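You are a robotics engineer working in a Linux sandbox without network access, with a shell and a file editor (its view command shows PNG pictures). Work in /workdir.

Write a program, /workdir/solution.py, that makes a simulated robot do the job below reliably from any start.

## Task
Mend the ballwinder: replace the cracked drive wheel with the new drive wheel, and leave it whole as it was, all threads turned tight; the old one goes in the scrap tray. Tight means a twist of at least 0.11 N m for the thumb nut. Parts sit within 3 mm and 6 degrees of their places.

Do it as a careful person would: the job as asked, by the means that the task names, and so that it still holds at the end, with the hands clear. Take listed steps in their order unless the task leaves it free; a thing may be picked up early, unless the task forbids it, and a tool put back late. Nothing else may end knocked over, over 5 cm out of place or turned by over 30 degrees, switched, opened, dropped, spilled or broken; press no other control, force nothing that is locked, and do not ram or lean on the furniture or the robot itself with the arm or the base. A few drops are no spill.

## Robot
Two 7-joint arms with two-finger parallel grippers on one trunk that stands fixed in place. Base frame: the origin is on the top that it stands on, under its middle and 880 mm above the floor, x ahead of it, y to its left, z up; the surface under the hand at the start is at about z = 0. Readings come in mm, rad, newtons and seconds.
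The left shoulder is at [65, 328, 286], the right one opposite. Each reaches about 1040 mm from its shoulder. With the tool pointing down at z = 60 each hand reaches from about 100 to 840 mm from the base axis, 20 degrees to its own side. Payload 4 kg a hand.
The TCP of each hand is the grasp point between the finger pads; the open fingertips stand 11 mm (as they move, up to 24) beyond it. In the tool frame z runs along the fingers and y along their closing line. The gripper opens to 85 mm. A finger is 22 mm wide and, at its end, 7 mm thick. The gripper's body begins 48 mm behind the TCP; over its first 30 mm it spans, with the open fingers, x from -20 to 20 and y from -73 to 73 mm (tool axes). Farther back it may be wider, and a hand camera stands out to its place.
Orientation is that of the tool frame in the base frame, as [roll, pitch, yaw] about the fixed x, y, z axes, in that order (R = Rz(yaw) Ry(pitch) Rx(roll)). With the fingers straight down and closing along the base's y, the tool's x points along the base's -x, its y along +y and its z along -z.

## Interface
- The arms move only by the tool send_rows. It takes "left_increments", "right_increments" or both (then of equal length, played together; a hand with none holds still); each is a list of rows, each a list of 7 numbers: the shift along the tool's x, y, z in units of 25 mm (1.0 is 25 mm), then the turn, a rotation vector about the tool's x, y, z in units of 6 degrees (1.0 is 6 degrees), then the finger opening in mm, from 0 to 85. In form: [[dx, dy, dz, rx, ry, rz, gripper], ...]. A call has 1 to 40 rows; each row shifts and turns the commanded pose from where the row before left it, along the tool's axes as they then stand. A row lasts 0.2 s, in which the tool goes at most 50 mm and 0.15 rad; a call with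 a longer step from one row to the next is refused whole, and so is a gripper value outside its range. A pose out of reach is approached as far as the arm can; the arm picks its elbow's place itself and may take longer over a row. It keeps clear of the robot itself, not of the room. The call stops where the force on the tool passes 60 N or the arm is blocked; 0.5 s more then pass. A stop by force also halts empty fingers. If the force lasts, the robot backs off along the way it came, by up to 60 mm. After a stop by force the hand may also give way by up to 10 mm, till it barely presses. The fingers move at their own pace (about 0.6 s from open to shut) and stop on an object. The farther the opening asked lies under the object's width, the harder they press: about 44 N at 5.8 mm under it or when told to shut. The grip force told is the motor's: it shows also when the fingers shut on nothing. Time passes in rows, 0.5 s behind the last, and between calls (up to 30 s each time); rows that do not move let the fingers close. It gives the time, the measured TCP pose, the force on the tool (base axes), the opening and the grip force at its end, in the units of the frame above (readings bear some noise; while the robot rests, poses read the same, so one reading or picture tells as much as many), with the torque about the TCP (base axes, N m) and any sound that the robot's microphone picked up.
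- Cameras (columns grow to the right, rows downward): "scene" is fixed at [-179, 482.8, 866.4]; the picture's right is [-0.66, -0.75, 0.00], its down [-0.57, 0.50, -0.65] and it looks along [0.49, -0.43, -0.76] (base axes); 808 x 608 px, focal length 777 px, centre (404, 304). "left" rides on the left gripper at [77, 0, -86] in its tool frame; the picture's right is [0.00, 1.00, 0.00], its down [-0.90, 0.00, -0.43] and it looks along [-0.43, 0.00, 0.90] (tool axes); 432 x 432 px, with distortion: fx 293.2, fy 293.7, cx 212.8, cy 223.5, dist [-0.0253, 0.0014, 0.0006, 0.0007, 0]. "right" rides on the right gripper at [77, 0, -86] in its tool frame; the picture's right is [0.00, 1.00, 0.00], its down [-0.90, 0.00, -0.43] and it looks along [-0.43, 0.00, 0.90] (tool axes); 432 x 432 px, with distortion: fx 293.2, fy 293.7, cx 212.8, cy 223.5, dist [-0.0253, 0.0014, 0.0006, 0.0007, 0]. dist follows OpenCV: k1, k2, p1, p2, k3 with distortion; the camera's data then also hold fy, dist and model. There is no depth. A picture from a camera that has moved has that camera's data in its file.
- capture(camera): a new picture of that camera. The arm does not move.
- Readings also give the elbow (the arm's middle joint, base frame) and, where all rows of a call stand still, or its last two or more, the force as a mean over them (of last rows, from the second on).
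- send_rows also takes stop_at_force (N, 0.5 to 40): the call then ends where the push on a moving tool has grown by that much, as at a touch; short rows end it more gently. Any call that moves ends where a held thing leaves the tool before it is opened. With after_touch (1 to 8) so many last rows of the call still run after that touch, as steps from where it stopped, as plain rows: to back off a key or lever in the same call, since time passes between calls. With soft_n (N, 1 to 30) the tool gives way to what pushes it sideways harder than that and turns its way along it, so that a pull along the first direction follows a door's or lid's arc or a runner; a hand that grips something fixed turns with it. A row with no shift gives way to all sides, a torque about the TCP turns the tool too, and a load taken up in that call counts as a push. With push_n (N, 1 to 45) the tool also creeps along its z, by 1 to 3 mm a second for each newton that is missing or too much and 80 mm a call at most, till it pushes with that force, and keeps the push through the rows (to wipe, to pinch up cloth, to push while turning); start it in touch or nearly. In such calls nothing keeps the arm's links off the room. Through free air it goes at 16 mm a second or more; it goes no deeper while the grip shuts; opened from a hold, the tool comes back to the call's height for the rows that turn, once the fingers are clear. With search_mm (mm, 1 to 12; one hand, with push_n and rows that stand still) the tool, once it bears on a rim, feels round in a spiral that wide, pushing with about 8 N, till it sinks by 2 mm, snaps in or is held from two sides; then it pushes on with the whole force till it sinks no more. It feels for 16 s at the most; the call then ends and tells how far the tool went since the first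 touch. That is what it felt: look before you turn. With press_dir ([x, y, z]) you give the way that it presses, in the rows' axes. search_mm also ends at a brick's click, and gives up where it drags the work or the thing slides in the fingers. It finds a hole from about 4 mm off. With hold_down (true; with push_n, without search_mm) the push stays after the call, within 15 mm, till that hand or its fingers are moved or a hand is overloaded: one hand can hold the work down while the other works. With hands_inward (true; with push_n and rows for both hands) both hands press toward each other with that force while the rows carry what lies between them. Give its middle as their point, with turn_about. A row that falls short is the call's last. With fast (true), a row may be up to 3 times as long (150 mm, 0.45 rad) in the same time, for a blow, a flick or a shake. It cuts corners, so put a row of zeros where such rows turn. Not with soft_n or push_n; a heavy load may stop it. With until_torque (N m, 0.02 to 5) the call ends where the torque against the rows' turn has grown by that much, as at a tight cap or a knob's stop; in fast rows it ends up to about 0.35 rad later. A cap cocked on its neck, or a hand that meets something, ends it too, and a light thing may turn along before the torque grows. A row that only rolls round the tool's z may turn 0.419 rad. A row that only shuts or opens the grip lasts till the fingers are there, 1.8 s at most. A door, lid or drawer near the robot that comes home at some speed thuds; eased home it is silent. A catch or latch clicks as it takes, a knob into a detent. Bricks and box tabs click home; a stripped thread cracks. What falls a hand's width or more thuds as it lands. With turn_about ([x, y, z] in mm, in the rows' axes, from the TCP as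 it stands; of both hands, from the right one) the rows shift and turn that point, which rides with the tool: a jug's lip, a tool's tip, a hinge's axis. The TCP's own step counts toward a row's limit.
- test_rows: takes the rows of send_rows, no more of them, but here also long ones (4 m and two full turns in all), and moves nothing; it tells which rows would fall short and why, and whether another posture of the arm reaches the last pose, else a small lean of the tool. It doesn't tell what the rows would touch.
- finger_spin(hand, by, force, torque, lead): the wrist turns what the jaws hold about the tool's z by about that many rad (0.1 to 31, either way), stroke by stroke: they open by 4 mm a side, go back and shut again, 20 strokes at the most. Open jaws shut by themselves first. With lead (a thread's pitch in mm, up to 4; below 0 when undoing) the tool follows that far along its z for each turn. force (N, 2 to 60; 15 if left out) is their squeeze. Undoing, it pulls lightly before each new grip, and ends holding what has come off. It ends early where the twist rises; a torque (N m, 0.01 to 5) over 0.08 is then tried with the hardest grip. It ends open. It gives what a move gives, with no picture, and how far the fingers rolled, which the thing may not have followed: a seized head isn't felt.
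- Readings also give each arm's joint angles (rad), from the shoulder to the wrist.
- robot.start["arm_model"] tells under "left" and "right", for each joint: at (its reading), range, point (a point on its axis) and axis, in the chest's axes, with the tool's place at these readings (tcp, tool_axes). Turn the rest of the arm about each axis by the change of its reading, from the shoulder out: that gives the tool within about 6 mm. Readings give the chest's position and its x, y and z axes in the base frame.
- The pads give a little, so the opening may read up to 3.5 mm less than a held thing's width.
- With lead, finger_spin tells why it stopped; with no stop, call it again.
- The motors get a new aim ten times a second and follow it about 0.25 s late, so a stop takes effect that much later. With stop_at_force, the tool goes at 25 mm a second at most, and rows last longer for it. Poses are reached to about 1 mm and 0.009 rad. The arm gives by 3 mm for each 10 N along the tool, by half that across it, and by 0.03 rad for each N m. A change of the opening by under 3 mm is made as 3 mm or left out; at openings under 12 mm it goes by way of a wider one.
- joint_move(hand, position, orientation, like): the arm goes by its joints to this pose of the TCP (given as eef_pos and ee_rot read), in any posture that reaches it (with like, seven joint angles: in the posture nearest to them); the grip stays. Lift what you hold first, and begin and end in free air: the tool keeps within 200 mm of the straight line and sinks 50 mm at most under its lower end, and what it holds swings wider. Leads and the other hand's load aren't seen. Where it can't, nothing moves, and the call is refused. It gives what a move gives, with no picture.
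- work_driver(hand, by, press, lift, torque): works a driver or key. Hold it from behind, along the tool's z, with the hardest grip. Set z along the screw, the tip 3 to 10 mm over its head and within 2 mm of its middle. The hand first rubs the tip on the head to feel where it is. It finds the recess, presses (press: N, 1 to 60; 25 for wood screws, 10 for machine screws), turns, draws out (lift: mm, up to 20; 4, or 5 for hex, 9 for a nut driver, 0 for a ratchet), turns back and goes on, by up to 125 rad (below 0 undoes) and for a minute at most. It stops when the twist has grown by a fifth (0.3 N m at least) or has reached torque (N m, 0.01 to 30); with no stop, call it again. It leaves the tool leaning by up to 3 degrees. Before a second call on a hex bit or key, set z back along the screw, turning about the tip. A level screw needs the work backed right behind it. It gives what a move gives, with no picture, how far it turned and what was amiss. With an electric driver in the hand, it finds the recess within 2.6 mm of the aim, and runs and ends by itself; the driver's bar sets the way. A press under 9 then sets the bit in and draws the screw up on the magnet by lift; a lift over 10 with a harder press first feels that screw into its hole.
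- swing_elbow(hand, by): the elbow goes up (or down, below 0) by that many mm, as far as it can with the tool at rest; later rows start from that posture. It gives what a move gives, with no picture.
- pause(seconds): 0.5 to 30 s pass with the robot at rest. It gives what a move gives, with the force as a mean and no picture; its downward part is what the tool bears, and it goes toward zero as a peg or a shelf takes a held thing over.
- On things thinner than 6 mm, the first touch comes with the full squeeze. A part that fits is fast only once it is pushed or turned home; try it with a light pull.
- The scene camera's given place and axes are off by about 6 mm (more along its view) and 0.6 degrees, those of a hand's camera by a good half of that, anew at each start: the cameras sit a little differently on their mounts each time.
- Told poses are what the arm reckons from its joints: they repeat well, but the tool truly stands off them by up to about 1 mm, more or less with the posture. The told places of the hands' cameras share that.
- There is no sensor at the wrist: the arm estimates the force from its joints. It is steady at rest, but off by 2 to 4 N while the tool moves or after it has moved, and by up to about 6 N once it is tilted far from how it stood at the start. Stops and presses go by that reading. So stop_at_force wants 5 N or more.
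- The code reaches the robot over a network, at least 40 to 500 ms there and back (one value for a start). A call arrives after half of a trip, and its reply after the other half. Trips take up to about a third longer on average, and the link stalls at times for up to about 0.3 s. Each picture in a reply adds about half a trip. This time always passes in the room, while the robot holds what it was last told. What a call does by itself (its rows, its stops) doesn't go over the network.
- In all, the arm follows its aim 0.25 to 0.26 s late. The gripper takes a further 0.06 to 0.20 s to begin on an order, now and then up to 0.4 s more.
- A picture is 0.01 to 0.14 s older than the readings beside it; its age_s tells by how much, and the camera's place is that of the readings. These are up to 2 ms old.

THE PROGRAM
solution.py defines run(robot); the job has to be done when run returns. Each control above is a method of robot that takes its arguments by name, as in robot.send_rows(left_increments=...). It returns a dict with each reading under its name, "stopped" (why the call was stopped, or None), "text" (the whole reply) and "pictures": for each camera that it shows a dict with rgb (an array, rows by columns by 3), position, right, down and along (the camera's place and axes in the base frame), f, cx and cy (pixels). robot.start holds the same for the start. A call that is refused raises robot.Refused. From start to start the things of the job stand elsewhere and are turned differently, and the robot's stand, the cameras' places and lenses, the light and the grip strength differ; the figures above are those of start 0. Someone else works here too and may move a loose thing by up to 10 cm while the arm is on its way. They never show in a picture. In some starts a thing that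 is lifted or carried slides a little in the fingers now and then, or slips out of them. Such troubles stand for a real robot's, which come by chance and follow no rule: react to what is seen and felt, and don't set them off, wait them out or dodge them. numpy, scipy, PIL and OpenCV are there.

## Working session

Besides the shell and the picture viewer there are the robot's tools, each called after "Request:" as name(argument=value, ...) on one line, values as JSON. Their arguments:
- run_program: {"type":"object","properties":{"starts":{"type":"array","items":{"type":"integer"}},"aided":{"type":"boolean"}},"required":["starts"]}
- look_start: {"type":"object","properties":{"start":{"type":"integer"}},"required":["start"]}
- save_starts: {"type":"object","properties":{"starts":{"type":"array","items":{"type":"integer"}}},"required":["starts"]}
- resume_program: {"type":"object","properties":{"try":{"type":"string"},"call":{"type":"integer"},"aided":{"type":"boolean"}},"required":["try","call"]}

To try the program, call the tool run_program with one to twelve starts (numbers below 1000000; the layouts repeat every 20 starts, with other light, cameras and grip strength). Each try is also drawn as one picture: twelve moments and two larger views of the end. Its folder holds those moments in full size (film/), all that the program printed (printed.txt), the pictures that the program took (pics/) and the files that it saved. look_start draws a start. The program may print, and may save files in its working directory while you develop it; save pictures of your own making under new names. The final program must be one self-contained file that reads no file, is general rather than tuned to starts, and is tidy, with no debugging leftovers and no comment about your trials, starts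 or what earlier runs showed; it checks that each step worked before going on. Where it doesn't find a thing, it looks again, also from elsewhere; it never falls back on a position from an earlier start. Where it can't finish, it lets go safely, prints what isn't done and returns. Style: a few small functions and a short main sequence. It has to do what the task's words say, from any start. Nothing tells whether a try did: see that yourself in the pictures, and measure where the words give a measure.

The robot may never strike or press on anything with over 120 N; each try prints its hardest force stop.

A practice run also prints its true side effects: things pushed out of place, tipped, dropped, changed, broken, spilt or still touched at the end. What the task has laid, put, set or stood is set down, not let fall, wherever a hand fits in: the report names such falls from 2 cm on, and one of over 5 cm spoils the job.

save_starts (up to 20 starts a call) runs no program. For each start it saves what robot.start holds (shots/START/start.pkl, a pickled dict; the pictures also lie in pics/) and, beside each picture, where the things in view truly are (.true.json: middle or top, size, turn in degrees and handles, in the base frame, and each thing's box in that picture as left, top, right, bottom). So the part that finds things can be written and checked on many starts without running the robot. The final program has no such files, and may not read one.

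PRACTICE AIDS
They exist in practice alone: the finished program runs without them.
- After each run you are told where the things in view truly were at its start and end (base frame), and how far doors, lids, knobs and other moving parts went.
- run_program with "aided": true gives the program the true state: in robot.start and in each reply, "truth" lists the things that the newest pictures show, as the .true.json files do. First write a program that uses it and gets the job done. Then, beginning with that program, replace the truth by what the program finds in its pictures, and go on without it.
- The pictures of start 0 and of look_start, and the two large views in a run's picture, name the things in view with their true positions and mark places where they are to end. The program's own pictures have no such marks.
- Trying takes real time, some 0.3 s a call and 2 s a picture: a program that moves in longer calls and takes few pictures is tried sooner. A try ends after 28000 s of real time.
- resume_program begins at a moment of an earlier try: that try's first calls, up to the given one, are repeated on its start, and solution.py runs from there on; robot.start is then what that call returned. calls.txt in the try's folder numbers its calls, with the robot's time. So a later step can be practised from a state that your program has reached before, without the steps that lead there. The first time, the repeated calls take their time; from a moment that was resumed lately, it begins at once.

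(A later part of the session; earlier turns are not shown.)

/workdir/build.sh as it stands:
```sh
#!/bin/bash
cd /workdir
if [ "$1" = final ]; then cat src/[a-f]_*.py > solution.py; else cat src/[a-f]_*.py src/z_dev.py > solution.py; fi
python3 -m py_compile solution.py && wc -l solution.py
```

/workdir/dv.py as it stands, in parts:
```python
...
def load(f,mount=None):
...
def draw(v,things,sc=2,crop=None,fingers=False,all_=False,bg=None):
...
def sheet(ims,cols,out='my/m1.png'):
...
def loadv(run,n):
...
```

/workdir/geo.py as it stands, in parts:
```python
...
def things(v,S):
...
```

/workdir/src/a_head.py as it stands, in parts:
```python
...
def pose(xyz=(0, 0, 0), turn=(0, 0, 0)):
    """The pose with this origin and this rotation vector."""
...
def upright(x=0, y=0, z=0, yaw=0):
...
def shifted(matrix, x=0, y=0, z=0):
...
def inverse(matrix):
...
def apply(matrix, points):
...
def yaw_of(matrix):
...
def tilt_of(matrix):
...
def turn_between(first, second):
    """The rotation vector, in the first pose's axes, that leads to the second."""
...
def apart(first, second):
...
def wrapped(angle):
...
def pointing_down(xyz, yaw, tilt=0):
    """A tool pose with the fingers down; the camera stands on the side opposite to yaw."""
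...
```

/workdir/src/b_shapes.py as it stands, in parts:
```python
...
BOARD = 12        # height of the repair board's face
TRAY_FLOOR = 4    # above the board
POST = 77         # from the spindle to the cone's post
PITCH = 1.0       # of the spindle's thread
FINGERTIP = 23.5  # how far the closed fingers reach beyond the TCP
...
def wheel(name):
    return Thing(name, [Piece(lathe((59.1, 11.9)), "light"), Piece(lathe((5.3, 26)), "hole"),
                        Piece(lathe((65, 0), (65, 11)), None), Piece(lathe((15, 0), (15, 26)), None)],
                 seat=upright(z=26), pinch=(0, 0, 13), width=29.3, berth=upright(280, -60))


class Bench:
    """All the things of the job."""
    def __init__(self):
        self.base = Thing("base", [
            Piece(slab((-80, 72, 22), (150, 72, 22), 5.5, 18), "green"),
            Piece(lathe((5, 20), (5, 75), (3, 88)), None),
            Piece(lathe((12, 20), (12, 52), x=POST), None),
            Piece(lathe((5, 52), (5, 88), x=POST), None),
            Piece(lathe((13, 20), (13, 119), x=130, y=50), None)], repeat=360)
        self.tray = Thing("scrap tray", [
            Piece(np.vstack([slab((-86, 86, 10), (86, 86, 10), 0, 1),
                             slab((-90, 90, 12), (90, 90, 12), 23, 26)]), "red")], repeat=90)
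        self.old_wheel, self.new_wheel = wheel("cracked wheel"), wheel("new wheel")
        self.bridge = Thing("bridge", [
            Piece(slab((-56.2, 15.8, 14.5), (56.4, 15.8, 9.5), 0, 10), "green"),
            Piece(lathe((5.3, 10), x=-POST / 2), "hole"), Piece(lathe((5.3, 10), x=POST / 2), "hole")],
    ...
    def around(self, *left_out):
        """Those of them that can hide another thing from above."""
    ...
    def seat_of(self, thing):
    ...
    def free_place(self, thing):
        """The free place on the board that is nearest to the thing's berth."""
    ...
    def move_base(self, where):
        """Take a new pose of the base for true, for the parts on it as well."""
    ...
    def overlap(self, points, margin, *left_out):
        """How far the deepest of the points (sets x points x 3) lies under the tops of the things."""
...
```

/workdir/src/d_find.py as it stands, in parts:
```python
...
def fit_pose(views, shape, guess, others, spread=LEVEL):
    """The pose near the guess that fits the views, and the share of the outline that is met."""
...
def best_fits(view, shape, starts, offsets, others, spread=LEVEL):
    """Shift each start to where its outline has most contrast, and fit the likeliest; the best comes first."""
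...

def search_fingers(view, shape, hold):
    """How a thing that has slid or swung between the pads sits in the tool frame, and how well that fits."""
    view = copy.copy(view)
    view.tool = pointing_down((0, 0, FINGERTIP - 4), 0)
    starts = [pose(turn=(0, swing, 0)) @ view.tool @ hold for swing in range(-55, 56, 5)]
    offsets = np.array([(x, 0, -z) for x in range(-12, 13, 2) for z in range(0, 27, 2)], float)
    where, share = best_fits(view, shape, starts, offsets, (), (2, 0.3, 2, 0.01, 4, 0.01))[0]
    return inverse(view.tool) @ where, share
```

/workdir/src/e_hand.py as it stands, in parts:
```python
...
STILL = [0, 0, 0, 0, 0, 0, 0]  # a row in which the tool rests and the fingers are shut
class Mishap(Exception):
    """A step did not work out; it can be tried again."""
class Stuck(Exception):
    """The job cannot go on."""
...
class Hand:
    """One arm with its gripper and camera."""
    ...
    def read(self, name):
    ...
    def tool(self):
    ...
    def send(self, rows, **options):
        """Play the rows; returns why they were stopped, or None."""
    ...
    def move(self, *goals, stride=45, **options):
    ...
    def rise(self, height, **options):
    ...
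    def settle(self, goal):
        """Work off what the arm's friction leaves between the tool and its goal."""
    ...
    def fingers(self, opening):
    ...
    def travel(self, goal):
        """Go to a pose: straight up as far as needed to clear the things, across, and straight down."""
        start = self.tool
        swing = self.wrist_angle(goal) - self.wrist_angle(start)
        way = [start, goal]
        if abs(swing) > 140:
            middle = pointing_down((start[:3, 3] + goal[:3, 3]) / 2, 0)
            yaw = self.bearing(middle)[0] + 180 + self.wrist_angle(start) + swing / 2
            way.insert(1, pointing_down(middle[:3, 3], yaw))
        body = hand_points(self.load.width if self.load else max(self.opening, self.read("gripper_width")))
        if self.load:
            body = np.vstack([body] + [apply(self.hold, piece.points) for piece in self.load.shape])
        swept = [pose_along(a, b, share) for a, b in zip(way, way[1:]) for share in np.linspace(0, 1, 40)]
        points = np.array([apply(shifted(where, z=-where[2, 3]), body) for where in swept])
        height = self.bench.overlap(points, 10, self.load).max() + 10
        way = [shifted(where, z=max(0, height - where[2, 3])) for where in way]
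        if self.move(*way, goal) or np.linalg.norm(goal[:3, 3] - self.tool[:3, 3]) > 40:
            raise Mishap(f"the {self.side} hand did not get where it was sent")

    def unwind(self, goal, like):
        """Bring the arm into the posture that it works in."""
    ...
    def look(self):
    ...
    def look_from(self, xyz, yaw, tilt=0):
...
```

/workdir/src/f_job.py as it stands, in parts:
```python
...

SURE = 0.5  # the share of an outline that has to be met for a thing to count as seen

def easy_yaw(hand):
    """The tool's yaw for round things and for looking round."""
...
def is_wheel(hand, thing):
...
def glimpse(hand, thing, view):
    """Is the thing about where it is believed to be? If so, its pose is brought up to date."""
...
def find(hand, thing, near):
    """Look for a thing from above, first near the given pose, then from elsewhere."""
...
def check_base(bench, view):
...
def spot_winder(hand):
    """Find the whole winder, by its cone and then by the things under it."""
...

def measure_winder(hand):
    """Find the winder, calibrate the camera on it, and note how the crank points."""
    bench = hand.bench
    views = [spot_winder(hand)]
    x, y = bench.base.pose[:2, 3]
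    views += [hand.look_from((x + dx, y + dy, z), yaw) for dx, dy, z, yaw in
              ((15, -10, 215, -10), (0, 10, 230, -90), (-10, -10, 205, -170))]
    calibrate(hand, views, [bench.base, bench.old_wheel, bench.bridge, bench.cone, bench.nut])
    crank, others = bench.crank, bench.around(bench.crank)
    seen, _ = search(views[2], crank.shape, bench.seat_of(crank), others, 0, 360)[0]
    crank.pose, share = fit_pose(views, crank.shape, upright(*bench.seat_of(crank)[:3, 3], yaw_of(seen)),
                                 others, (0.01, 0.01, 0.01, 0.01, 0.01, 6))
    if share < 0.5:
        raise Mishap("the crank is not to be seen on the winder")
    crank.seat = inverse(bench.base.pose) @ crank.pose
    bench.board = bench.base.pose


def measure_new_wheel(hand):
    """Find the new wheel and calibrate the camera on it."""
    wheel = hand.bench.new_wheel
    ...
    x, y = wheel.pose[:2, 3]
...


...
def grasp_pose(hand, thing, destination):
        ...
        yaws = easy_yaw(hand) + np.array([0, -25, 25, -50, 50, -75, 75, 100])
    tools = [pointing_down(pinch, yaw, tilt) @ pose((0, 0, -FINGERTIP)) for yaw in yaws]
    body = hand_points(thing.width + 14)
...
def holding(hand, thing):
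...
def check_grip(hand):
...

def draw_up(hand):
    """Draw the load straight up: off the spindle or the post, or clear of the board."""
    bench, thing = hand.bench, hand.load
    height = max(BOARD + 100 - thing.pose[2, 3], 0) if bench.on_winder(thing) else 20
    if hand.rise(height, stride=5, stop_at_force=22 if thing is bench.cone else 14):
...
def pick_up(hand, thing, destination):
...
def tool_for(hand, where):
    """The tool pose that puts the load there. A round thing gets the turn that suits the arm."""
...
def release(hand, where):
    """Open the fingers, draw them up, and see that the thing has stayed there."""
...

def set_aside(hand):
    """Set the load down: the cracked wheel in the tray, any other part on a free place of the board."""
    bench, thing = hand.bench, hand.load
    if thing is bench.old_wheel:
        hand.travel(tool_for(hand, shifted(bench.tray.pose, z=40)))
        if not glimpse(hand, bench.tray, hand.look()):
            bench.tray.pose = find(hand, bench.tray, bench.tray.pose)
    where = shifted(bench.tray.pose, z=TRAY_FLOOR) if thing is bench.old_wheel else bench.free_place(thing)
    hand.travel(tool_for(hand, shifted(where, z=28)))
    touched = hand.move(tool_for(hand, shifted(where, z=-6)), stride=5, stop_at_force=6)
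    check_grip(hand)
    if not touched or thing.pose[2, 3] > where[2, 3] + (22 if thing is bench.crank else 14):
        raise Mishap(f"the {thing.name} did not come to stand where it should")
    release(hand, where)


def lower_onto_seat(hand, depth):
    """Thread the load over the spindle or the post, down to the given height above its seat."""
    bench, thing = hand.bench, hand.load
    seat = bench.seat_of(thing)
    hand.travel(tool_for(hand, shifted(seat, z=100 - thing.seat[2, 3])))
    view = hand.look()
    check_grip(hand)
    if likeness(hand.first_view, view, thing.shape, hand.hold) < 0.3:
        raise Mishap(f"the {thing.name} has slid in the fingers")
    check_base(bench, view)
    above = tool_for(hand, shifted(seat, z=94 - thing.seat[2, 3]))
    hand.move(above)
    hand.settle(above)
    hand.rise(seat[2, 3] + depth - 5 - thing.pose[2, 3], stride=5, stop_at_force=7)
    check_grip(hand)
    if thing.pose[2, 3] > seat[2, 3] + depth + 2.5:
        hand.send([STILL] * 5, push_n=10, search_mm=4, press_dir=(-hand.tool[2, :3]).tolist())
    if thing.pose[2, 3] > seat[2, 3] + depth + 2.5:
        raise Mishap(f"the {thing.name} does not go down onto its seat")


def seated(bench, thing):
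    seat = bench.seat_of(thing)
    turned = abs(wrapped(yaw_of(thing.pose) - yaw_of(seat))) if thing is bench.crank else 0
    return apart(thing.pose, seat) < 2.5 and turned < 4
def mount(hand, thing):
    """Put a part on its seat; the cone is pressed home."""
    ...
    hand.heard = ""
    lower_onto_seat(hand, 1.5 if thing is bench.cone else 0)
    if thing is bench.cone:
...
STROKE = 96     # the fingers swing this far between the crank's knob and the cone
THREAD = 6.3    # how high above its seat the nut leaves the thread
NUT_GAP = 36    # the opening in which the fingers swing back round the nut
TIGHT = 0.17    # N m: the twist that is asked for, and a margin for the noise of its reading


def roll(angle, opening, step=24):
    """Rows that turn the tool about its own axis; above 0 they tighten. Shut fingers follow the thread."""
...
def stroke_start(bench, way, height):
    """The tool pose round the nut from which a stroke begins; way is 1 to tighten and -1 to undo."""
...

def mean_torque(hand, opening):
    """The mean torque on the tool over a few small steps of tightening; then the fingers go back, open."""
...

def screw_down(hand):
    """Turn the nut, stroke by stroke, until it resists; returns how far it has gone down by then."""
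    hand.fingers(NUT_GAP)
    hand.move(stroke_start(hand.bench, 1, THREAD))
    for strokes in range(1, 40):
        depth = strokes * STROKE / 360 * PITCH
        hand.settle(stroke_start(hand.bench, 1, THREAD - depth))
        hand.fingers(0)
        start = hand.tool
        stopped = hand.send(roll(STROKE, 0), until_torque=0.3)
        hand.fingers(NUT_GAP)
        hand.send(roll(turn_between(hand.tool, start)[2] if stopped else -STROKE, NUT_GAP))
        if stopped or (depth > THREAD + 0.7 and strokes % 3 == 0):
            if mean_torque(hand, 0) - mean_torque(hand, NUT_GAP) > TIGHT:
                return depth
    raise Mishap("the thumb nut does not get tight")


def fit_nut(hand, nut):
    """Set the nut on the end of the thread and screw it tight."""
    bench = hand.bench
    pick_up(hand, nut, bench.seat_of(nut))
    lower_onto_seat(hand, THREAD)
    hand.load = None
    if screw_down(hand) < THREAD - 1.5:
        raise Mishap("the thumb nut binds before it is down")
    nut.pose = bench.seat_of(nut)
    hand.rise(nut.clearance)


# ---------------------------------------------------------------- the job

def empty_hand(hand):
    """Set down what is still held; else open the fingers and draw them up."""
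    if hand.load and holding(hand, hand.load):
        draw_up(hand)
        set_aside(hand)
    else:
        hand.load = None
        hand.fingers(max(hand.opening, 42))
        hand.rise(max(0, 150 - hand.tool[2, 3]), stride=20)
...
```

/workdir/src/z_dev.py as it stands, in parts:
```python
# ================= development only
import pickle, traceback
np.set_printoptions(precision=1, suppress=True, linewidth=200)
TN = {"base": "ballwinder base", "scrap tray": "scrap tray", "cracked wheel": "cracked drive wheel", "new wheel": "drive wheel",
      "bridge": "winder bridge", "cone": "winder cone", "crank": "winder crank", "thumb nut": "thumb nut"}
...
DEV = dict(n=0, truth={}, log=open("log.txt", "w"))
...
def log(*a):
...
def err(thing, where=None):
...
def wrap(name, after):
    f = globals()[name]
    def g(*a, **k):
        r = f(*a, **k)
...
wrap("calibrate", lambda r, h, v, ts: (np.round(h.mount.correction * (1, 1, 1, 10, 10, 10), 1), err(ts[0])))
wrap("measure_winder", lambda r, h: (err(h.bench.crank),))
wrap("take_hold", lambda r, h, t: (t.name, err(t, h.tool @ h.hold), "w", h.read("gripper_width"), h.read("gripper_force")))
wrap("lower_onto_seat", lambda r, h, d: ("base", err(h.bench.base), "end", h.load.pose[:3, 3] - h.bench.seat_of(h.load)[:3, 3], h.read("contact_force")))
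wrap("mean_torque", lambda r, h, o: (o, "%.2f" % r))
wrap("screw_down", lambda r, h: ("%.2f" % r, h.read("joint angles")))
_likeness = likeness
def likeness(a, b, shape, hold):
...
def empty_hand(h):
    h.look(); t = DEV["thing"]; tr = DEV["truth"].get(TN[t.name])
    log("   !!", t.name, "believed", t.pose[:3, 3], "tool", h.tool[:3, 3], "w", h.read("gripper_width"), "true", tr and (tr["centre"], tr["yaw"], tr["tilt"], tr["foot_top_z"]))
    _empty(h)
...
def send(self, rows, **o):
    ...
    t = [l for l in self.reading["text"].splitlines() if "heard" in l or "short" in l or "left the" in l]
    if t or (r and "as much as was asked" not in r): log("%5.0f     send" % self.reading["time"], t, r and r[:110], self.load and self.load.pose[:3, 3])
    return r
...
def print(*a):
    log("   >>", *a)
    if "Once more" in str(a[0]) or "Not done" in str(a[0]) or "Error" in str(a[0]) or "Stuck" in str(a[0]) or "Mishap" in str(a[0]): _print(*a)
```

View /workdir/my/m1.png

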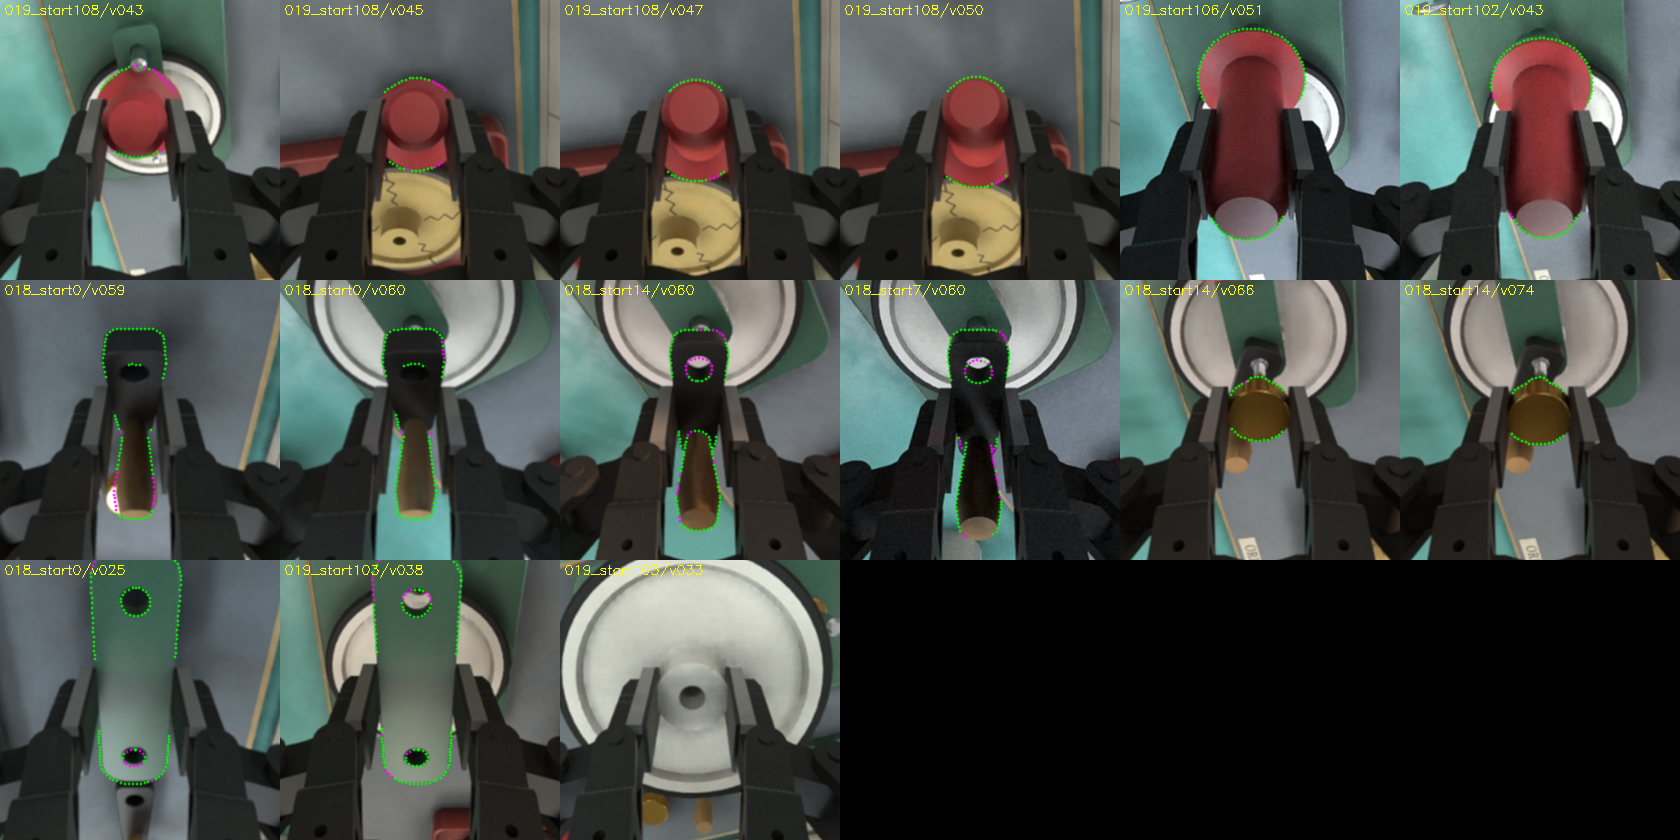

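```bash
cd /workdir && cat > st.py <<'E'
import re,sys,glob,collections,numpy as np
D=collections.defaultdict(list); E=collections.defaultdict(list)
for pat in sys.argv[1:]:
  for f in sorted(glob.glob('runs/%s_start*/log.txt'%pat)):
    for l in open(f):
        m=re.match(r'\s*\d+ v(\d+) glimpse (\D+) (\d\.\d\d) err\[(.*?)\]',l)
        if m:
            e=np.linalg.norm(np.array(m[4].split(),float)[:2]); D[m[2]].append((float(m[3]),f[5:-8].replace('_start','/'),int(m[1]),round(e,1)))
        m=re.match(r'\s*v(\d+) likeness (\S+) (\D+) err\[(.*?)\]',l)
        if m: E[m[3]].append((float(m[2]),round(float(np.linalg.norm(np.array(m[4].split(),float))),1)))
for k,v in D.items(): print(k,len(v),'maxerr',sorted(x[3] for x in v)[-3:],' '.join('%.2f@%s:%d(%.1f)'%x for x in sorted(v)[:5]))
for k,v in E.items(): print('likeness',k,len(v),sorted(v)[:6])
E
python3 st.py 018 019; grep -h take_hold runs/019*/log.txt | awk '{print $4,$5,$(NF-1),$NF}' | sort | awk '{k=$1; a[k]=a[k]" "$(NF-1)} END{for(k in a)print k,a[k]}'; grep -h lower_onto runs/019*/log.txt | cut -c30-100 | head -40
```

```text
thumb nut 33 maxerr [np.float64(1.4), np.float64(1.5), np.float64(1.6)] 0.42@018/1:64(1.2) 0.74@018/1:63(1.2) 0.84@019/102:7(0.1) 0.85@018/14:62(1.5) 0.85@019/102:51(1.3)
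crank 64 maxerr [np.float64(2.1), np.float64(2.1), np.float64(2.2)] 0.53@018/1:11(0.8) 0.54@018/0:11(1.0) 0.55@018/1:57(0.2) 0.56@018/1:58(1.1) 0.60@018/0:58(0.9)
cone 70 maxerr [np.float64(1.3), np.float64(1.4), np.float64(1.6)] 0.72@018/1:16(1.0) 0.73@018/1:52(0.8) 0.76@018/1:17(1.0) 0.77@018/0:52(0.4) 0.77@018/1:51(1.0)
bridge 72 maxerr [np.float64(1.8), np.float64(2.0), np.float64(61.3)] 0.00@019/105:59(61.3) 0.53@018/0:23(1.3) 0.64@018/1:46(0.9) 0.65@018/0:22(1.2) 0.66@018/1:45(0.6)
cracked wheel 34 maxerr [np.float64(1.0), np.float64(1.1), np.float64(1.2)] 0.98@018/0:30(0.9) 0.98@018/7:29(0.2) 0.99@018/0:29(0.9) 0.99@018/1:29(0.3) 0.99@018/1:30(0.3)
new wheel 40 maxerr [np.float64(1.7), np.float64(1.9), np.float64(2.4)] 0.73@019/104:31(2.4) 0.73@019/108:31(1.9) 0.84@019/103:31(0.9) 0.91@018/1:40(0.5) 0.96@018/7:39(1.2)
scrap tray 6 maxerr [np.float64(0.6), np.float64(0.8), np.float64(1.1)] 0.80@019/108:24(0.2) 0.84@019/106:24(1.1) 0.88@019/103:24(0.8) 0.88@019/105:24(0.4) 0.90@019/102:24(0.6)
likeness new wheel 6 [(0.77, 0.6), (0.86, 1.0), (0.88, 1.9), (0.89, 0.6), (0.92, 0.5), (0.92, 1.6)]
likeness bridge 7 [(0.58, 0.5), (0.61, 1.8), (0.62, 0.8), (0.67, 0.9), (0.68, 1.2), (0.69, 0.5)]
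likeness cone 7 [(-0.01, 2.4), (-0.0, 19.5), (0.65, 0.9), (0.66, 0.4), (0.71, 0.5), (0.76, 0.5)]
likeness crank 5 [(0.57, 0.2), (0.58, 0.7), (0.59, 0.9), (0.62, 0.7), (0.64, 0.6)]
likeness thumb nut 5 [(0.81, 0.9), (0.82, 1.8), (0.84, 1.3), (0.85, 0.2), (0.86, 0.6)]
new  28.4 28.4 29.6 29.7 30.0 30.0
thumb  27.5 27.5 27.5 27.5 27.5 27.5 27.5 27.5 27.6 27.6 27.9
crank  20.4 20.4 20.4 20.7 20.9 20.9 20.3 20.5 20.5 20.9 20.4
cracked  28.8 28.8 28.8 29.2 29.3 29.7
cone  28.8 28.8 28.8 29.1 29.1 29.2 29.3 29.3 28.8 29.2 29.2 29.2 29.2
bridge  31.9 31.9 32.0 32.1 32.0 31.9 32.0 32.0 32.0 32.0 31.9 32.1 31.9
se err[0.1 0.7 0.5] yaw-0.1 end [-0.3 -0.3 -0. ] [-2.1 -2.6 -0.8]
se err[0.1 0.7 0.5] yaw-0.1 end [-0.2  0.  -0.1] [-0.1 -1.4  0.9]
se err[0.1 0.7 0.5] yaw-0.1 end [-0.3  0.3  1.7] [ 0.1 -0.4  0.3]
se err[0.1 0.7 0.5] yaw-0.1 end [ 0.1 -0.  -0.2] [-0.4 -2.3  1.5]
se err[0.1 0.7 0.5] yaw-0.1 end [0.2 0.2 6.1] [-0.1 -0.3 -0.5]
se err[-0.9 -0.6  0.5] yaw+0.3 end [ 0.4 -0.3  0.1] [0.7 0.9 3.1]
se err[-0.9 -0.6  0.5] yaw+0.3 end [0.1 0.1 0.2] [ 0.  -1.  -0.6]
se err[-0.9 -0.6  0.5] yaw+0.3 end [0.6 0.4 1.5] [-0.1 -1.8  1.1]
se err[-0.9 -0.6  0.5] yaw+0.3 end [0.2 0.1 0. ] [ 1.6 -0.5  0.2]
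se err[-0.9 -0.6  0.5] yaw+0.3 end [-0.   0.2  6.4] [ 1.3 -0.3  1.2]
se err[-1.  -0.2  0.5] yaw+0.2 end [ 2.4  0.2 -0.1] [0.6 0.6 1. ]
se err[-1.  -0.2  0.5] yaw+0.2 end [ 0.2 -0.1 -0.1] [0.8 1.6 0.1]
se err[-1.  -0.2  0.5] yaw+0.2 end [ 0.1 -0.4  1.2] [1.1 1.4 0.5]
se err[-1.  -0.2  0.5] yaw+0.2 end [-0.2  0.1 -0.5] [ 0.7  1.5 -0.3]
se err[-1.  -0.2  0.5] yaw+0.2 end [0.1 0.  6. ] [ 1.   0.8 -0.5]
se err[-0.4 -0.1  0.5] yaw-0.1 end [ 0.4 -0.1  0.4] [-0.4 -1.7 -0.9]
se err[-0.4 -0.1  0.5] yaw-0.1 end [ 0.5 -0.1 -0.1] [-0.1  0.3  0.1]
se err[-0.4 -0.1  0.5] yaw-0.1 end [-0.3  0.5  1.5] [ 0.2 -1.5  1.9]
se err[-0.4 -0.1  0.5] yaw-0.1 end [-0.2  0.1 -0.1] [ 0.2 -0.3  1.3]
se err[-0.4 -0.1  0.5] yaw-0.1 end [0.3 1.6 6. ] [3.8 0.8 1.9]
se err[ 0.2 -0.3  0.5] yaw+0.0 end [ 1.2 -0.6  0.2] [ 2.1 -0.1  2.6]
se err[ 0.2 -0.3  0.5] yaw+0.0 end [-0.   0.3  0.3] [-0.3  0.5  2.5]
se err[ 0.2 -0.3  0.5] yaw+0.0 end [-0.2  0.1  1.5] [0.2 0.9 1.7]
se err[ 0.2 -0.3  0.5] yaw+0.0 end [-0.  -0.1 -0.4] [0.1 0.  0.3]
se err[ 0.2 -0.3  0.5] yaw+0.0 end [-0.1 -0.4  6.4] [0.6 0.1 1.3]
se err[-0.4 -0.1  0.5] yaw+0.2 end [ 1.3 -0.7  0.2] [-0.5 -0.2 -1.1]
se err[-0.4 -0.1  0.5] yaw+0.2 end [-0.1 -0.1  0.1] [ 0.1 -2.6  4.5]
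```

```bash
cd /workdir && grep -h "new wheel" runs/019_start104/log.txt runs/019_start108/log.txt | cut -c1-120; python3 -c "
from dv import *
ims=[]
for r,n in [('019_start104',30),('019_start104',31),('019_start108',31),('019_start103',31)]:
    v=loadv(r,n); b=v.bench; t=b.new_wheel
    w,s=fit_pose([v],t.shape,t.pose,b.around(t)); print(s,v.mount.correction,tilt_of(v.tool))
    ims.append(draw(v,[(t.shape,w,b.around(t))],2))
sheet(ims,2)"
```

```text
  271 v026 find new wheel err[1.2 4.1 0. ]
  287 v030 glimpse new wheel 1.00 err[ 1.3  0.4 -0. ]
  294 v031 glimpse new wheel 0.73 err[ 2.3  0.5 -0. ]
  296 v032 take_hold new wheel err[ 1.2  1.6 -0. ] w 30.0 45.2
      v033 likeness 0.86 new wheel err[ 0.9 -0.2 -0.5]
  314 v034 glimpse new wheel 1.00 err[ 0.7 -0.9 -0. ]
  248 v026 find new wheel err[-3.5 -5.7  0. ]
  262 v030 glimpse new wheel 1.00 err[ 0.   1.2 -0. ]
  268 v031 glimpse new wheel 0.73 err[ 0.7  1.8 -0. ]
  269 v032 take_hold new wheel err[1.9 0.4 0. ] w 30.0 27.8
      v033 likeness 0.92 new wheel err[ 1.5 -0.6 -0.2]
  282 v034 glimpse new wheel 1.00 err[ 0.4  0.3 -0. ]
1.0 [-1.23 -1.98 -0.14  0.45  0.27  0.16] 177.5918487397781
0.7283950617283951 [-1.23 -1.98 -0.14  0.45  0.27  0.16] 177.5918487397781
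0.7267441860465116 [ 0.45  4.89  6.35  0.29 -0.31 -0.05] 168.30733051839832
0.8373493975903614 [ 2.18 -0.99  2.97 -0.12  0.57  0.19] 167.90886429941347
```

View /workdir/my/m1.png

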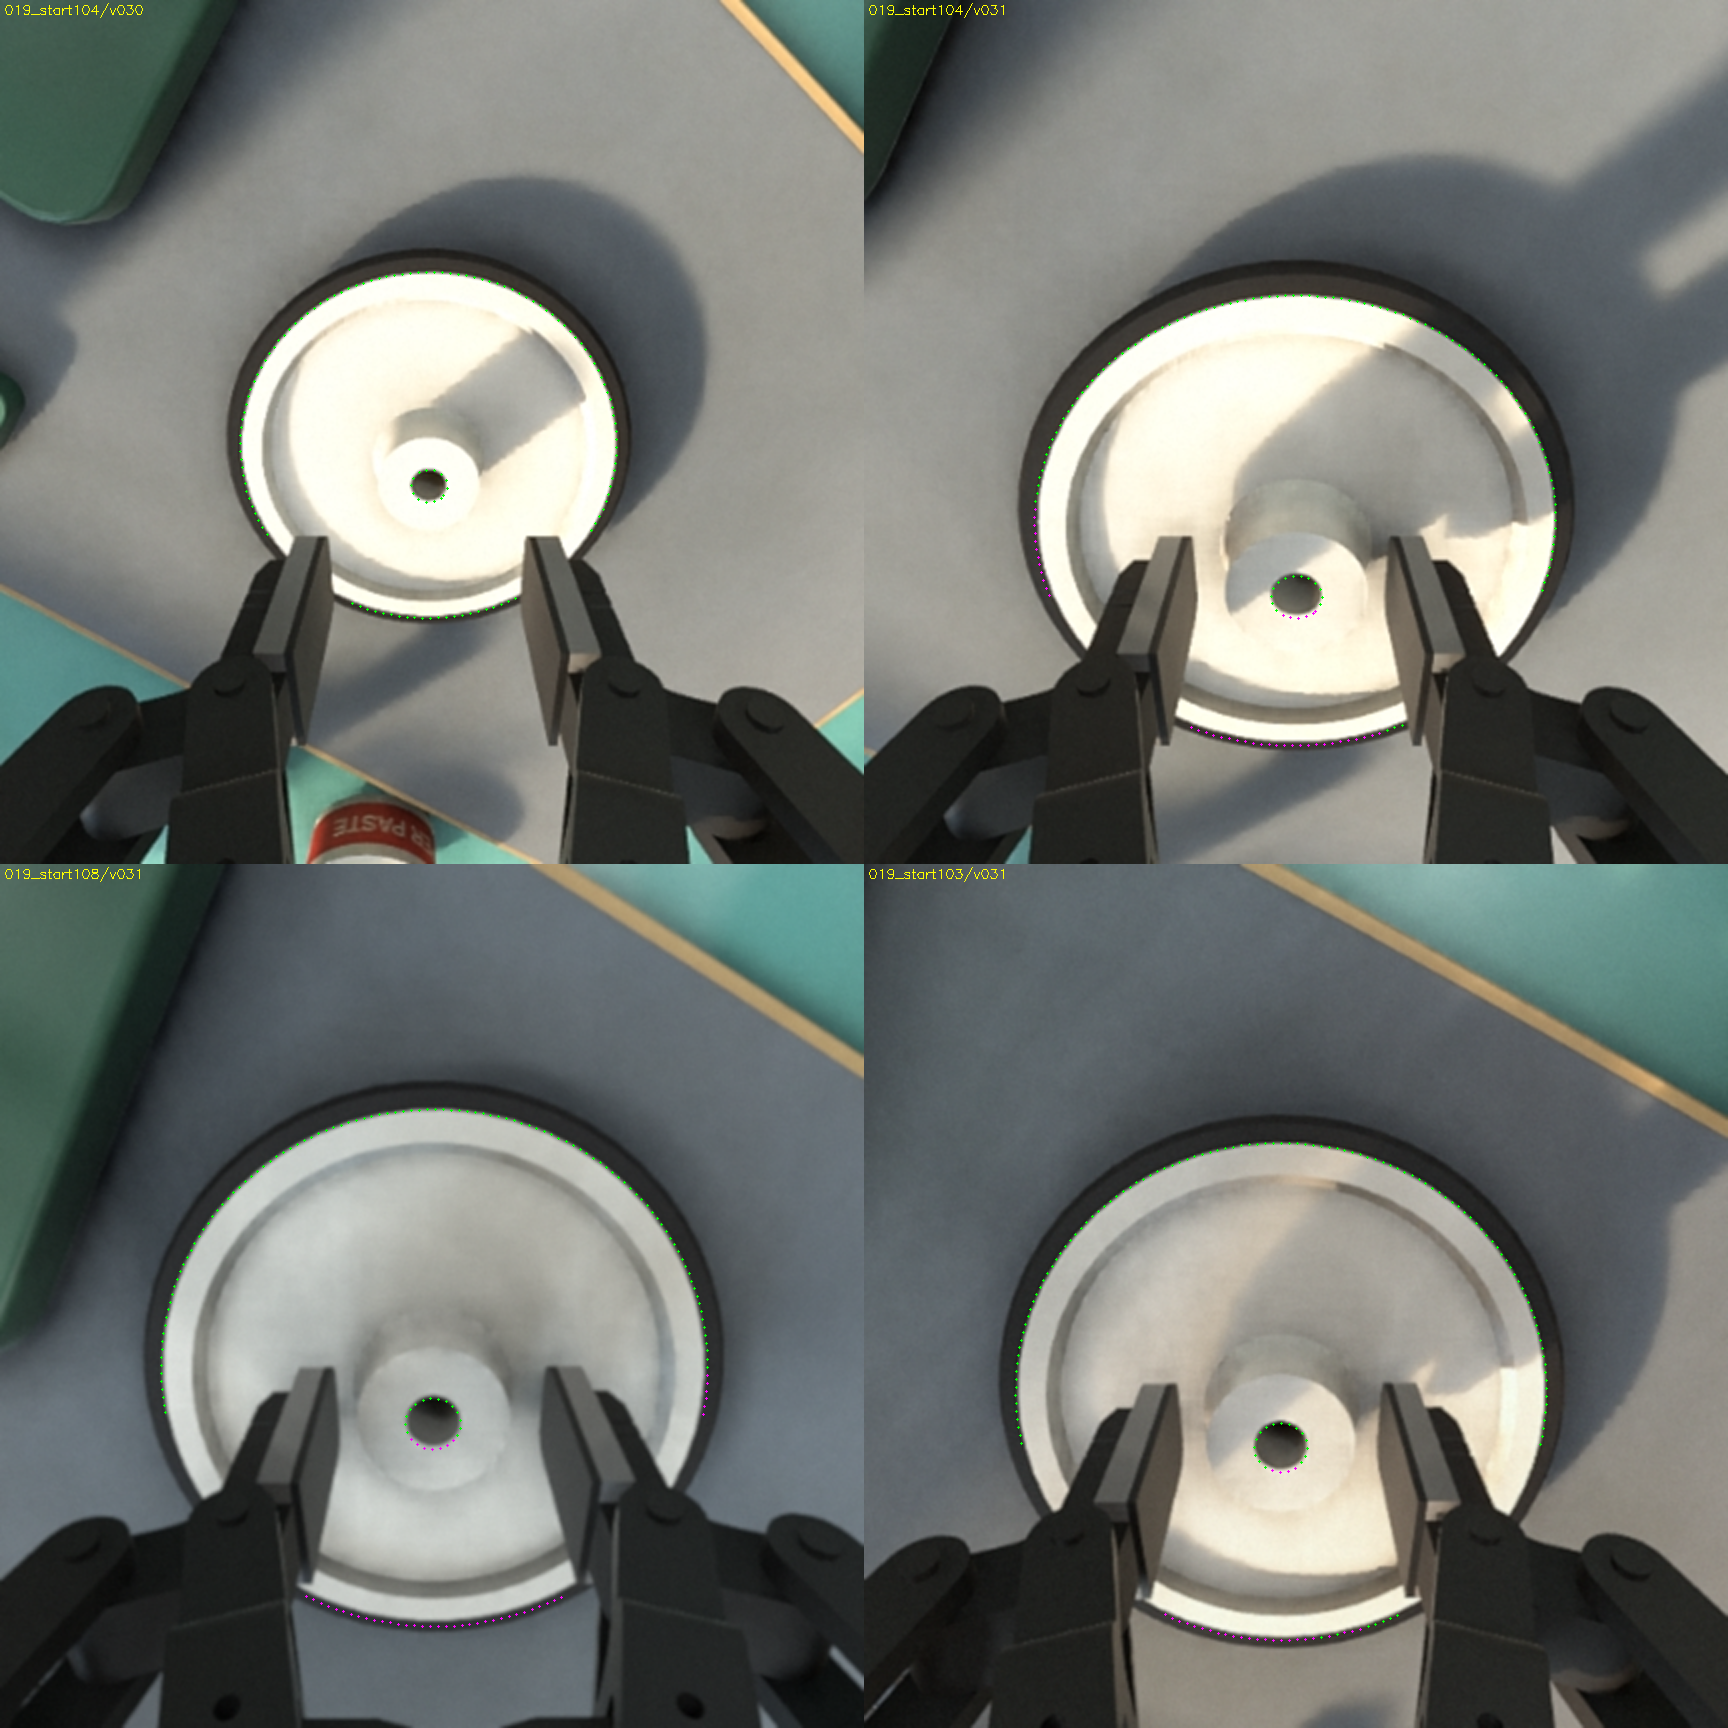

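```bash
cd /workdir && python3 - <<'E'
import re
s=open('src/d_find.py').read()
a=s.index('def search_fingers')
s=s[:a]+'''def search_fingers(view, shape, hold):
    """How a thing that has slid or swung between the pads sits in the tool frame, and how well that fits."""
    view = copy.copy(view)
    view.tool = inverse(upright(*apply(view.tool, (0, 0, FINGERTIP - 4)), yaw_of(view.tool))) @ view.tool
    starts = [pose(turn=(0, swing, 0)) @ view.tool @ hold for swing in range(-55, 56, 5)]
    offsets = np.array([(x, 0, -z) for x in range(-12, 13, 2) for z in range(0, 27, 2)], float)
    where, share = best_fits(view, shape, starts, offsets, (), (2, 0.3, 2, 0.01, 4, 0.01))[0]
    return inverse(view.tool) @ where, share


'''
open('src/d_find.py','w').write(s)
s=open('src/b_shapes.py').read()
s=s.replace("pinch=(0, 0, 13), width=29.3","pinch=(0, 0, 14.5), width=29.3")
open('src/b_shapes.py','w').write(s)
s=open('src/e_hand.py').read()
s=s.replace("height = self.bench.overlap(points, 10, self.load).max() + 10","height = self.bench.overlap(points, 10, self.load).max() + (25 if self.load else 10)")
open('src/e_hand.py','w').write(s)

s=open('src/f_job.py').read()
s=s.replace("SURE = 0.5 ","SURE = 0.4 ")
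s=s.replace('''    tools = [pointing_down(pinch, yaw, tilt) @''','''    pinch[2] += 11 * np.sin(np.radians(tilt))
    tools = [pointing_down(pinch, yaw, tilt) @''')
s=s.replace('''def draw_up(hand):''','''def has_slid(hand, view):
    """Has the load moved in the fingers? If so, the hold is brought up to date."""
    check_grip(hand)
    if likeness(hand.first_view, view, hand.load.shape, hand.hold) > 0.3:
        return False
    hold, share = search_fingers(view, hand.load.shape, hand.hold)
    if share > 0.55 and not is_wheel(hand, hand.load):
        hand.hold, hand.first_view, hand.load.pose = hold, view, hand.tool @ hold
    return True


def draw_up(hand):''')
a=s.index('def set_aside'); b=s.index('def seated')
s=s[:a]+'''def set_aside(hand):
    """Set the load down: the cracked wheel in the tray, any other part on a free place of the board."""
    bench, thing = hand.bench, hand.load
    scrap = thing is bench.old_wheel
    where = shifted(bench.tray.pose, z=TRAY_FLOOR) if scrap else bench.free_place(thing)
    hand.travel(tool_for(hand, shifted(where, z=35)))
    view = hand.look()
    has_slid(hand, view)
    if scrap:
        if not glimpse(hand, bench.tray, view):
            bench.tray.pose = find(hand, bench.tray, bench.tray.pose)
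        where = shifted(bench.tray.pose, z=TRAY_FLOOR)
    hand.travel(tool_for(hand, shifted(where, z=35)))
    touched = hand.move(tool_for(hand, shifted(where, z=-12)), stride=5, stop_at_force=6)
    check_grip(hand)
    if not touched or thing.pose[2, 3] > where[2, 3] + (14 if scrap else 25):
        raise Mishap(f"the {thing.name} did not come to stand where it should")
    release(hand, where)


def lower_onto_seat(hand, height, slack):
    """Thread the load over the spindle or the post, down to that height above its seat, within the slack."""
    bench, thing = hand.bench, hand.load
    seat = bench.seat_of(thing)
    hand.travel(tool_for(hand, shifted(seat, z=POST_TOP + 25 - thing.seat[2, 3])))
    view = hand.look()
    if has_slid(hand, view):
        raise Mishap(f"the {thing.name} has slid in the fingers")
    check_base(bench, view)
    above = tool_for(hand, shifted(seat, z=POST_TOP + 6 - thing.seat[2, 3]))
    if not hand.move(above, stride=5, stop_at_force=7):
        hand.settle(above)
        hand.rise(seat[2, 3] + height - 5 - thing.pose[2, 3], stride=5, stop_at_force=7)
    check_grip(hand)
    if thing.pose[2, 3] > seat[2, 3] + height + slack:
        hand.send([STILL] * 5, push_n=10, search_mm=4, press_dir=(-hand.tool[2, :3]).tolist())
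    if thing.pose[2, 3] > seat[2, 3] + height + slack:
        raise Mishap(f"the {thing.name} does not go down onto its seat")


'''+s[b:]
s=s.replace("lower_onto_seat(hand, 1.5 if thing is bench.cone else 0)","lower_onto_seat(hand, 0, 7)")
s=s.replace("max(BOARD + 100 - thing.pose[2, 3], 0)","max(BOARD + POST_TOP + 12 - thing.pose[2, 3], 0)")
s=s.replace('''TIGHT = 0.17    # N m: the twist that is asked for, and a margin for the noise of its reading
''','''TWIST = 0.3     # N m: ends a stroke; well over the 0.11 asked for, and over the noise of the reading
''')
a=s.index('def mean_torque')
s=s[:a]+'''def screw_down(hand):
    """Turn the nut until it ends three strokes of four; returns how far it has gone down by then."""
    depth, stops = 0, []
    hand.fingers(NUT_GAP)
    hand.move(stroke_start(hand.bench, 1, THREAD))
    while sum(stops[-4:]) < 3:
        if len(stops) >= 40:
            raise Mishap("the thumb nut does not get tight")
        hand.settle(stroke_start(hand.bench, 1, THREAD - depth))
        hand.fingers(0)
        start = hand.tool
        stops.append("torque" in (hand.send(roll(STROKE, 0), until_torque=TWIST) or ""))
        angle = min(max(turn_between(start, hand.tool)[2], 1), STROKE)
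        depth += angle / 360 * PITCH
        hand.send([STILL[:6] + [NUT_GAP]] + roll(-angle, NUT_GAP))
    return depth


def fit_nut(hand, nut):
    """Set the nut on the end of the thread and screw it tight."""
    bench = hand.bench
    pick_up(hand, nut, bench.seat_of(nut))
    lower_onto_seat(hand, THREAD, 3)
    hand.load = None
    if screw_down(hand) < THREAD - 1.5:
        raise Mishap("the thumb nut binds before it is down")
    nut.pose = bench.seat_of(nut)
    hand.rise(nut.clearance)
    if not glimpse(hand, nut, hand.look()) or apart(nut.pose, bench.seat_of(nut)) > 3:
        raise Mishap("the thumb nut is not seen on its seat")


# ---------------------------------------------------------------- the job

def inspect(hand, _):
    """Look the winder over, and leave the hand clear above it."""
    bench = hand.bench
    views = survey(hand)
    hand.rise(60)
    for thing in (bench.new_wheel, bench.bridge, bench.cone, bench.crank, bench.nut):
        thing.pose, share = fit_pose(views, thing.shape, bench.seat_of(thing), bench.around(thing))
        if share < SURE or not seated(bench, thing):
            print(f"Not sure that the {thing.name} sits as it should.")


def step_back(hand, _):
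    """Make room for the other hand."""
    hand.travel(pointing_down((345, 390 * hand.sign + 60, 320), easy_yaw(hand)))


def empty_hand(hand):
    """Set down what is still held; else open the fingers and draw them up."""
    if hand.load and holding(hand, hand.load):
        draw_up(hand)
        set_aside(hand)
    else:
        hand.load = None
        hand.fingers(max(hand.opening, 42))
        hand.rise(max(0, 150 - hand.tool[2, 3]), stride=20)


def take_stock(hand, thing):
    """Find the winder and the thing anew."""
    bench = hand.bench
    thing.pose, last_seen = None, thing.pose
    try:
        where = find(hand, bench.base, bench.base.pose)
        if apart(where, bench.base.pose) > 4:
            bench.move_base(where)
        last_seen = find(hand, thing, last_seen)
    finally:
        thing.pose = last_seen


def persist(step, hand, thing):
    """Carry out a step; after a mishap empty the hand, find the thing anew and begin the step again."""
    for attempt in range(8):
        try:
            if attempt:
                empty_hand(hand)
            if attempt and thing:
                take_stock(hand, thing)
            return step(hand, thing)
        except Mishap as mishap:
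            print(f"Once more: {mishap}.")
    raise Stuck("that step failed again and again")


def let_go(hand):
    """Lower whatever is still held until it bears on something, let go of it, and draw the hand up."""
    if hand.load:
        hand.rise(BOARD - 10 - hand.load.pose[2, 3], stride=5, stop_at_force=6)
    hand.load = None
    hand.fingers(max(hand.read("gripper_width") + 14, 42))
    hand.rise(max(0, 230 - hand.tool[2, 3]), stride=20)


def run(robot):
    bench = Bench()
    left, right = Hand(robot, bench, "left"), Hand(robot, bench, "right")
    left.unwind(pointing_down((340, 450, 330), 70, 20), [-0.4, 0.2, 0, 1.6, 0, 1.3, 2.2])
    right.unwind(pointing_down((280, 0, 340), -90, 25), [1.0, 0.3, 0, 1.5, 0, 1.3, 0.6])
    steps = [(measure_winder, right, None),
             *[(take_off, right, part) for part in (bench.nut, bench.crank, bench.cone, bench.bridge, bench.old_wheel)],
             (step_back, right, None), (measure_new_wheel, left, None),
             (mount, left, bench.new_wheel), (step_back, left, None),
             *[(mount, right, part) for part in (bench.bridge, bench.cone, bench.crank)],
             (fit_nut, right, bench.nut), (inspect, right, None)]
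    for number, (step, hand, thing) in enumerate(steps):
        try:
            persist(step, hand, thing)
        except (Stuck, robot.Refused) as trouble:
            let_go(hand)
            left_over = [f"{step.__name__} ({thing.name})" for step, _, thing in steps[number:] if thing]
            print(f"Stopped: {trouble}. Not done: {', '.join(left_over) or 'the last look'}.")
            return
    print("The new wheel is in, the winder is whole and the cracked wheel lies in the scrap tray.")
'''
s=s.replace('''def measure_winder(hand):''','''def survey(hand):
    """Pictures of the winder from three sides."""
    x, y = hand.bench.base.pose[:2, 3]
    hand.opening = 85
    return [hand.look_from((x + dx, y + dy, z), yaw) for dx, dy, z, yaw in
            ((15, -10, 215, -10), (0, 10, 230, -90), (-10, -10, 205, -170))]


def measure_winder(hand, _):''')
s=s.replace('''    views = [spot_winder(hand)]
    x, y = bench.base.pose[:2, 3]
    views += [hand.look_from((x + dx, y + dy, z), yaw) for dx, dy, z, yaw in
              ((15, -10, 215, -10), (0, 10, 230, -90), (-10, -10, 205, -170))]
''','''    views = [spot_winder(hand), *survey(hand)]
''')
s=s.replace("def measure_new_wheel(hand):","def measure_new_wheel(hand, _):")
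open('src/f_job.py','w').write(s)
s=open('src/b_shapes.py').read()
s=s.replace("PITCH = 1.0 ","POST_TOP = 88     # height of both above the board\nPITCH = 1.0 ")
s=s.replace("(3, 88)","(3, POST_TOP)").replace("(5, 88), x=POST","(5, POST_TOP), x=POST")
open('src/b_shapes.py','w').write(s)

s=open('src/z_dev.py').read()
s=s.replace('wrap("measure_winder", lambda r, h: (err(h.bench.crank),))','wrap("measure_winder", lambda r, h, _: (err(h.bench.crank),))\nwrap("inspect", lambda r, h, _: [err(t) for t in h.bench.things[3:]])\nwrap("has_slid", lambda r, h, v: (r, err(h.load), "tilt %.0f" % tilt_of(h.load.pose)) if r else ())')
s=s.replace('wrap("mean_torque", lambda r, h, o: (o, "%.2f" % r))\n','')
s=s.replace('wrap("lower_onto_seat", lambda r, h, d:','wrap("lower_onto_seat", lambda r, h, d, sl:')
s=s.replace('''    h.look(); t = DEV["thing"]; tr = DEV["truth"].get(TN[t.name])
''','''    h.look(); t = DEV["thing"] or h.bench.base; tr = DEV["truth"].get(TN[t.name])
''').replace('"believed", t.pose[:3, 3]','"believed", t.pose is not None and t.pose[:3, 3]')
s=s.replace('''    def g(*a, **k):''','''    @functools.wraps(f)
    def g(*a, **k):''').replace("import pickle,","import functools, pickle,")
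s=s.replace('"Not done" in str(a[0])','"Not " in str(a[0])')
s=s.replace('''r and r[:110], self.load''','''r and r.split(";")[0][:110], self.load''')
open('src/z_dev.py','w').write(s)
E
./build.sh; python3 chk.py; python3 sf.py | head -15; python3 - <<'E'
from dv import *
for s in (102,103,104,105,106,108):
    r='019_start%d'%s; b=loadv(r,5).bench; m=loadv(r,5).mount.correction
    vs=[load('%s/v%03d'%(r,n),m) for n in (2,3,4)]; o=[]
    for t in (b.old_wheel,b.bridge,b.cone,b.crank,b.nut):
        w,sh=fit_pose(vs,t.shape,t.pose,b.around(t)); o.append('%s %.2f %.1f %.1f'%(t.name[:5],sh,apart(w,t.pose),wrapped(yaw_of(w)-yaw_of(t.pose))))
    print(s,' | '.join(o))
E
```

```text
1140 solution.py
undefined set()
unused []
019_start108 43 cone 0.68 tilt 38 true 30 [  0.1   -0.07 -10.05] 0.1s
019_start108 45 cone 0.72 tilt 40 true 37 [-1.14 -0.96 -3.9 ] 0.1s
019_start108 47 cone 0.91 tilt 40 true 43 [0.51 5.73 8.64] 0.1s
019_start108 50 cone 0.91 tilt 45 true 47 [-0.95  1.75  2.49] 0.1s
019_start106 51 cone 1.00 tilt 1 true 0 [-0.22  0.4   0.58] 0.1s
019_start102 43 cone 0.94 tilt 2 true 0 [ 0.01 -0.37 -1.02] 0.2s
018_start0 59 crank 0.79 tilt 21 true 22 [-0.52 -0.35 -0.43] 0.2s
018_start0 60 crank 0.94 tilt 19 true 21 [-0.91 -0.34 -0.84] 0.2s
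018_start14 60 crank 0.77 tilt 3 true 0 [ 0.58 -0.45 -0.79] 0.2s
018_start7 60 crank 0.75 tilt 6 true 0 [-0.75 -1.8  -0.51] 0.2s
018_start14 66 thumb nut 0.97 tilt 1 true 0 [ 0.01 -0.64 -2.81] 0.1s
018_start14 74 thumb nut 0.97 tilt 3 true 0 [ 0.7   1.13 -1.74] 0.1s
018_start0 25 bridge 0.87 tilt 1 true 1 [0.02 0.81 1.56] 0.2s
019_start103 38 bridge 0.79 tilt 1 true 0 [-0.67 -1.09 -0.71] 0.2s
019_start103 33 new wheel 1.00 tilt 0 true 0 [ 0.49 -0.42 -0.51] 0.3s
102 crack 1.00 0.1 0.3 | bridg 0.73 0.3 -0.0 | cone 1.00 0.1 5.9 | crank 0.74 0.7 0.9 | thumb 0.76 1.0 0.9
103 crack 1.00 0.2 -0.2 | bridg 0.67 0.1 -0.1 | cone 1.00 0.1 -2.0 | crank 0.74 0.7 0.5 | thumb 0.79 0.9 2.9
104 crack 1.00 0.2 -0.3 | bridg 0.76 0.6 -0.1 | cone 0.99 0.1 0.9 | crank 0.74 0.4 0.3 | thumb 0.80 0.7 -3.3
105 crack 1.00 0.2 0.1 | bridg 0.73 0.4 -0.0 | cone 1.00 0.1 2.4 | crank 0.74 0.6 0.4 | thumb 0.83 0.9 -0.9
106 crack 1.00 0.1 0.5 | bridg 0.77 0.9 0.1 | cone 1.00 0.1 -0.5 | crank 0.80 1.0 1.0 | thumb 0.80 0.8 -2.0
108 crack 1.00 0.1 -0.2 | bridg 0.76 0.2 -0.2 | cone 1.00 0.2 1.6 | crank 0.74 0.6 0.9 | thumb 0.76 1.2 2.8
```

```bash
cd /workdir && python3 - <<'E'
s=open('src/f_job.py').read()
s=s.replace('''        stops.append("torque" in (hand.send(roll(STROKE, 0), until_torque=TWIST) or ""))
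        angle = min(max(turn_between(start, hand.tool)[2], 1), STROKE)
''','''        stopped = hand.send(roll(STROKE, 0), until_torque=TWIST)
        stops.append("torque" in (stopped or ""))
        angle = np.clip(turn_between(start, hand.tool)[2], 1, STROKE) if stopped else STROKE
''')
open('src/f_job.py','w').write(s)
E
./build.sh; python3 chk.py
```

```text
1141 solution.py
undefined set()
unused []
```

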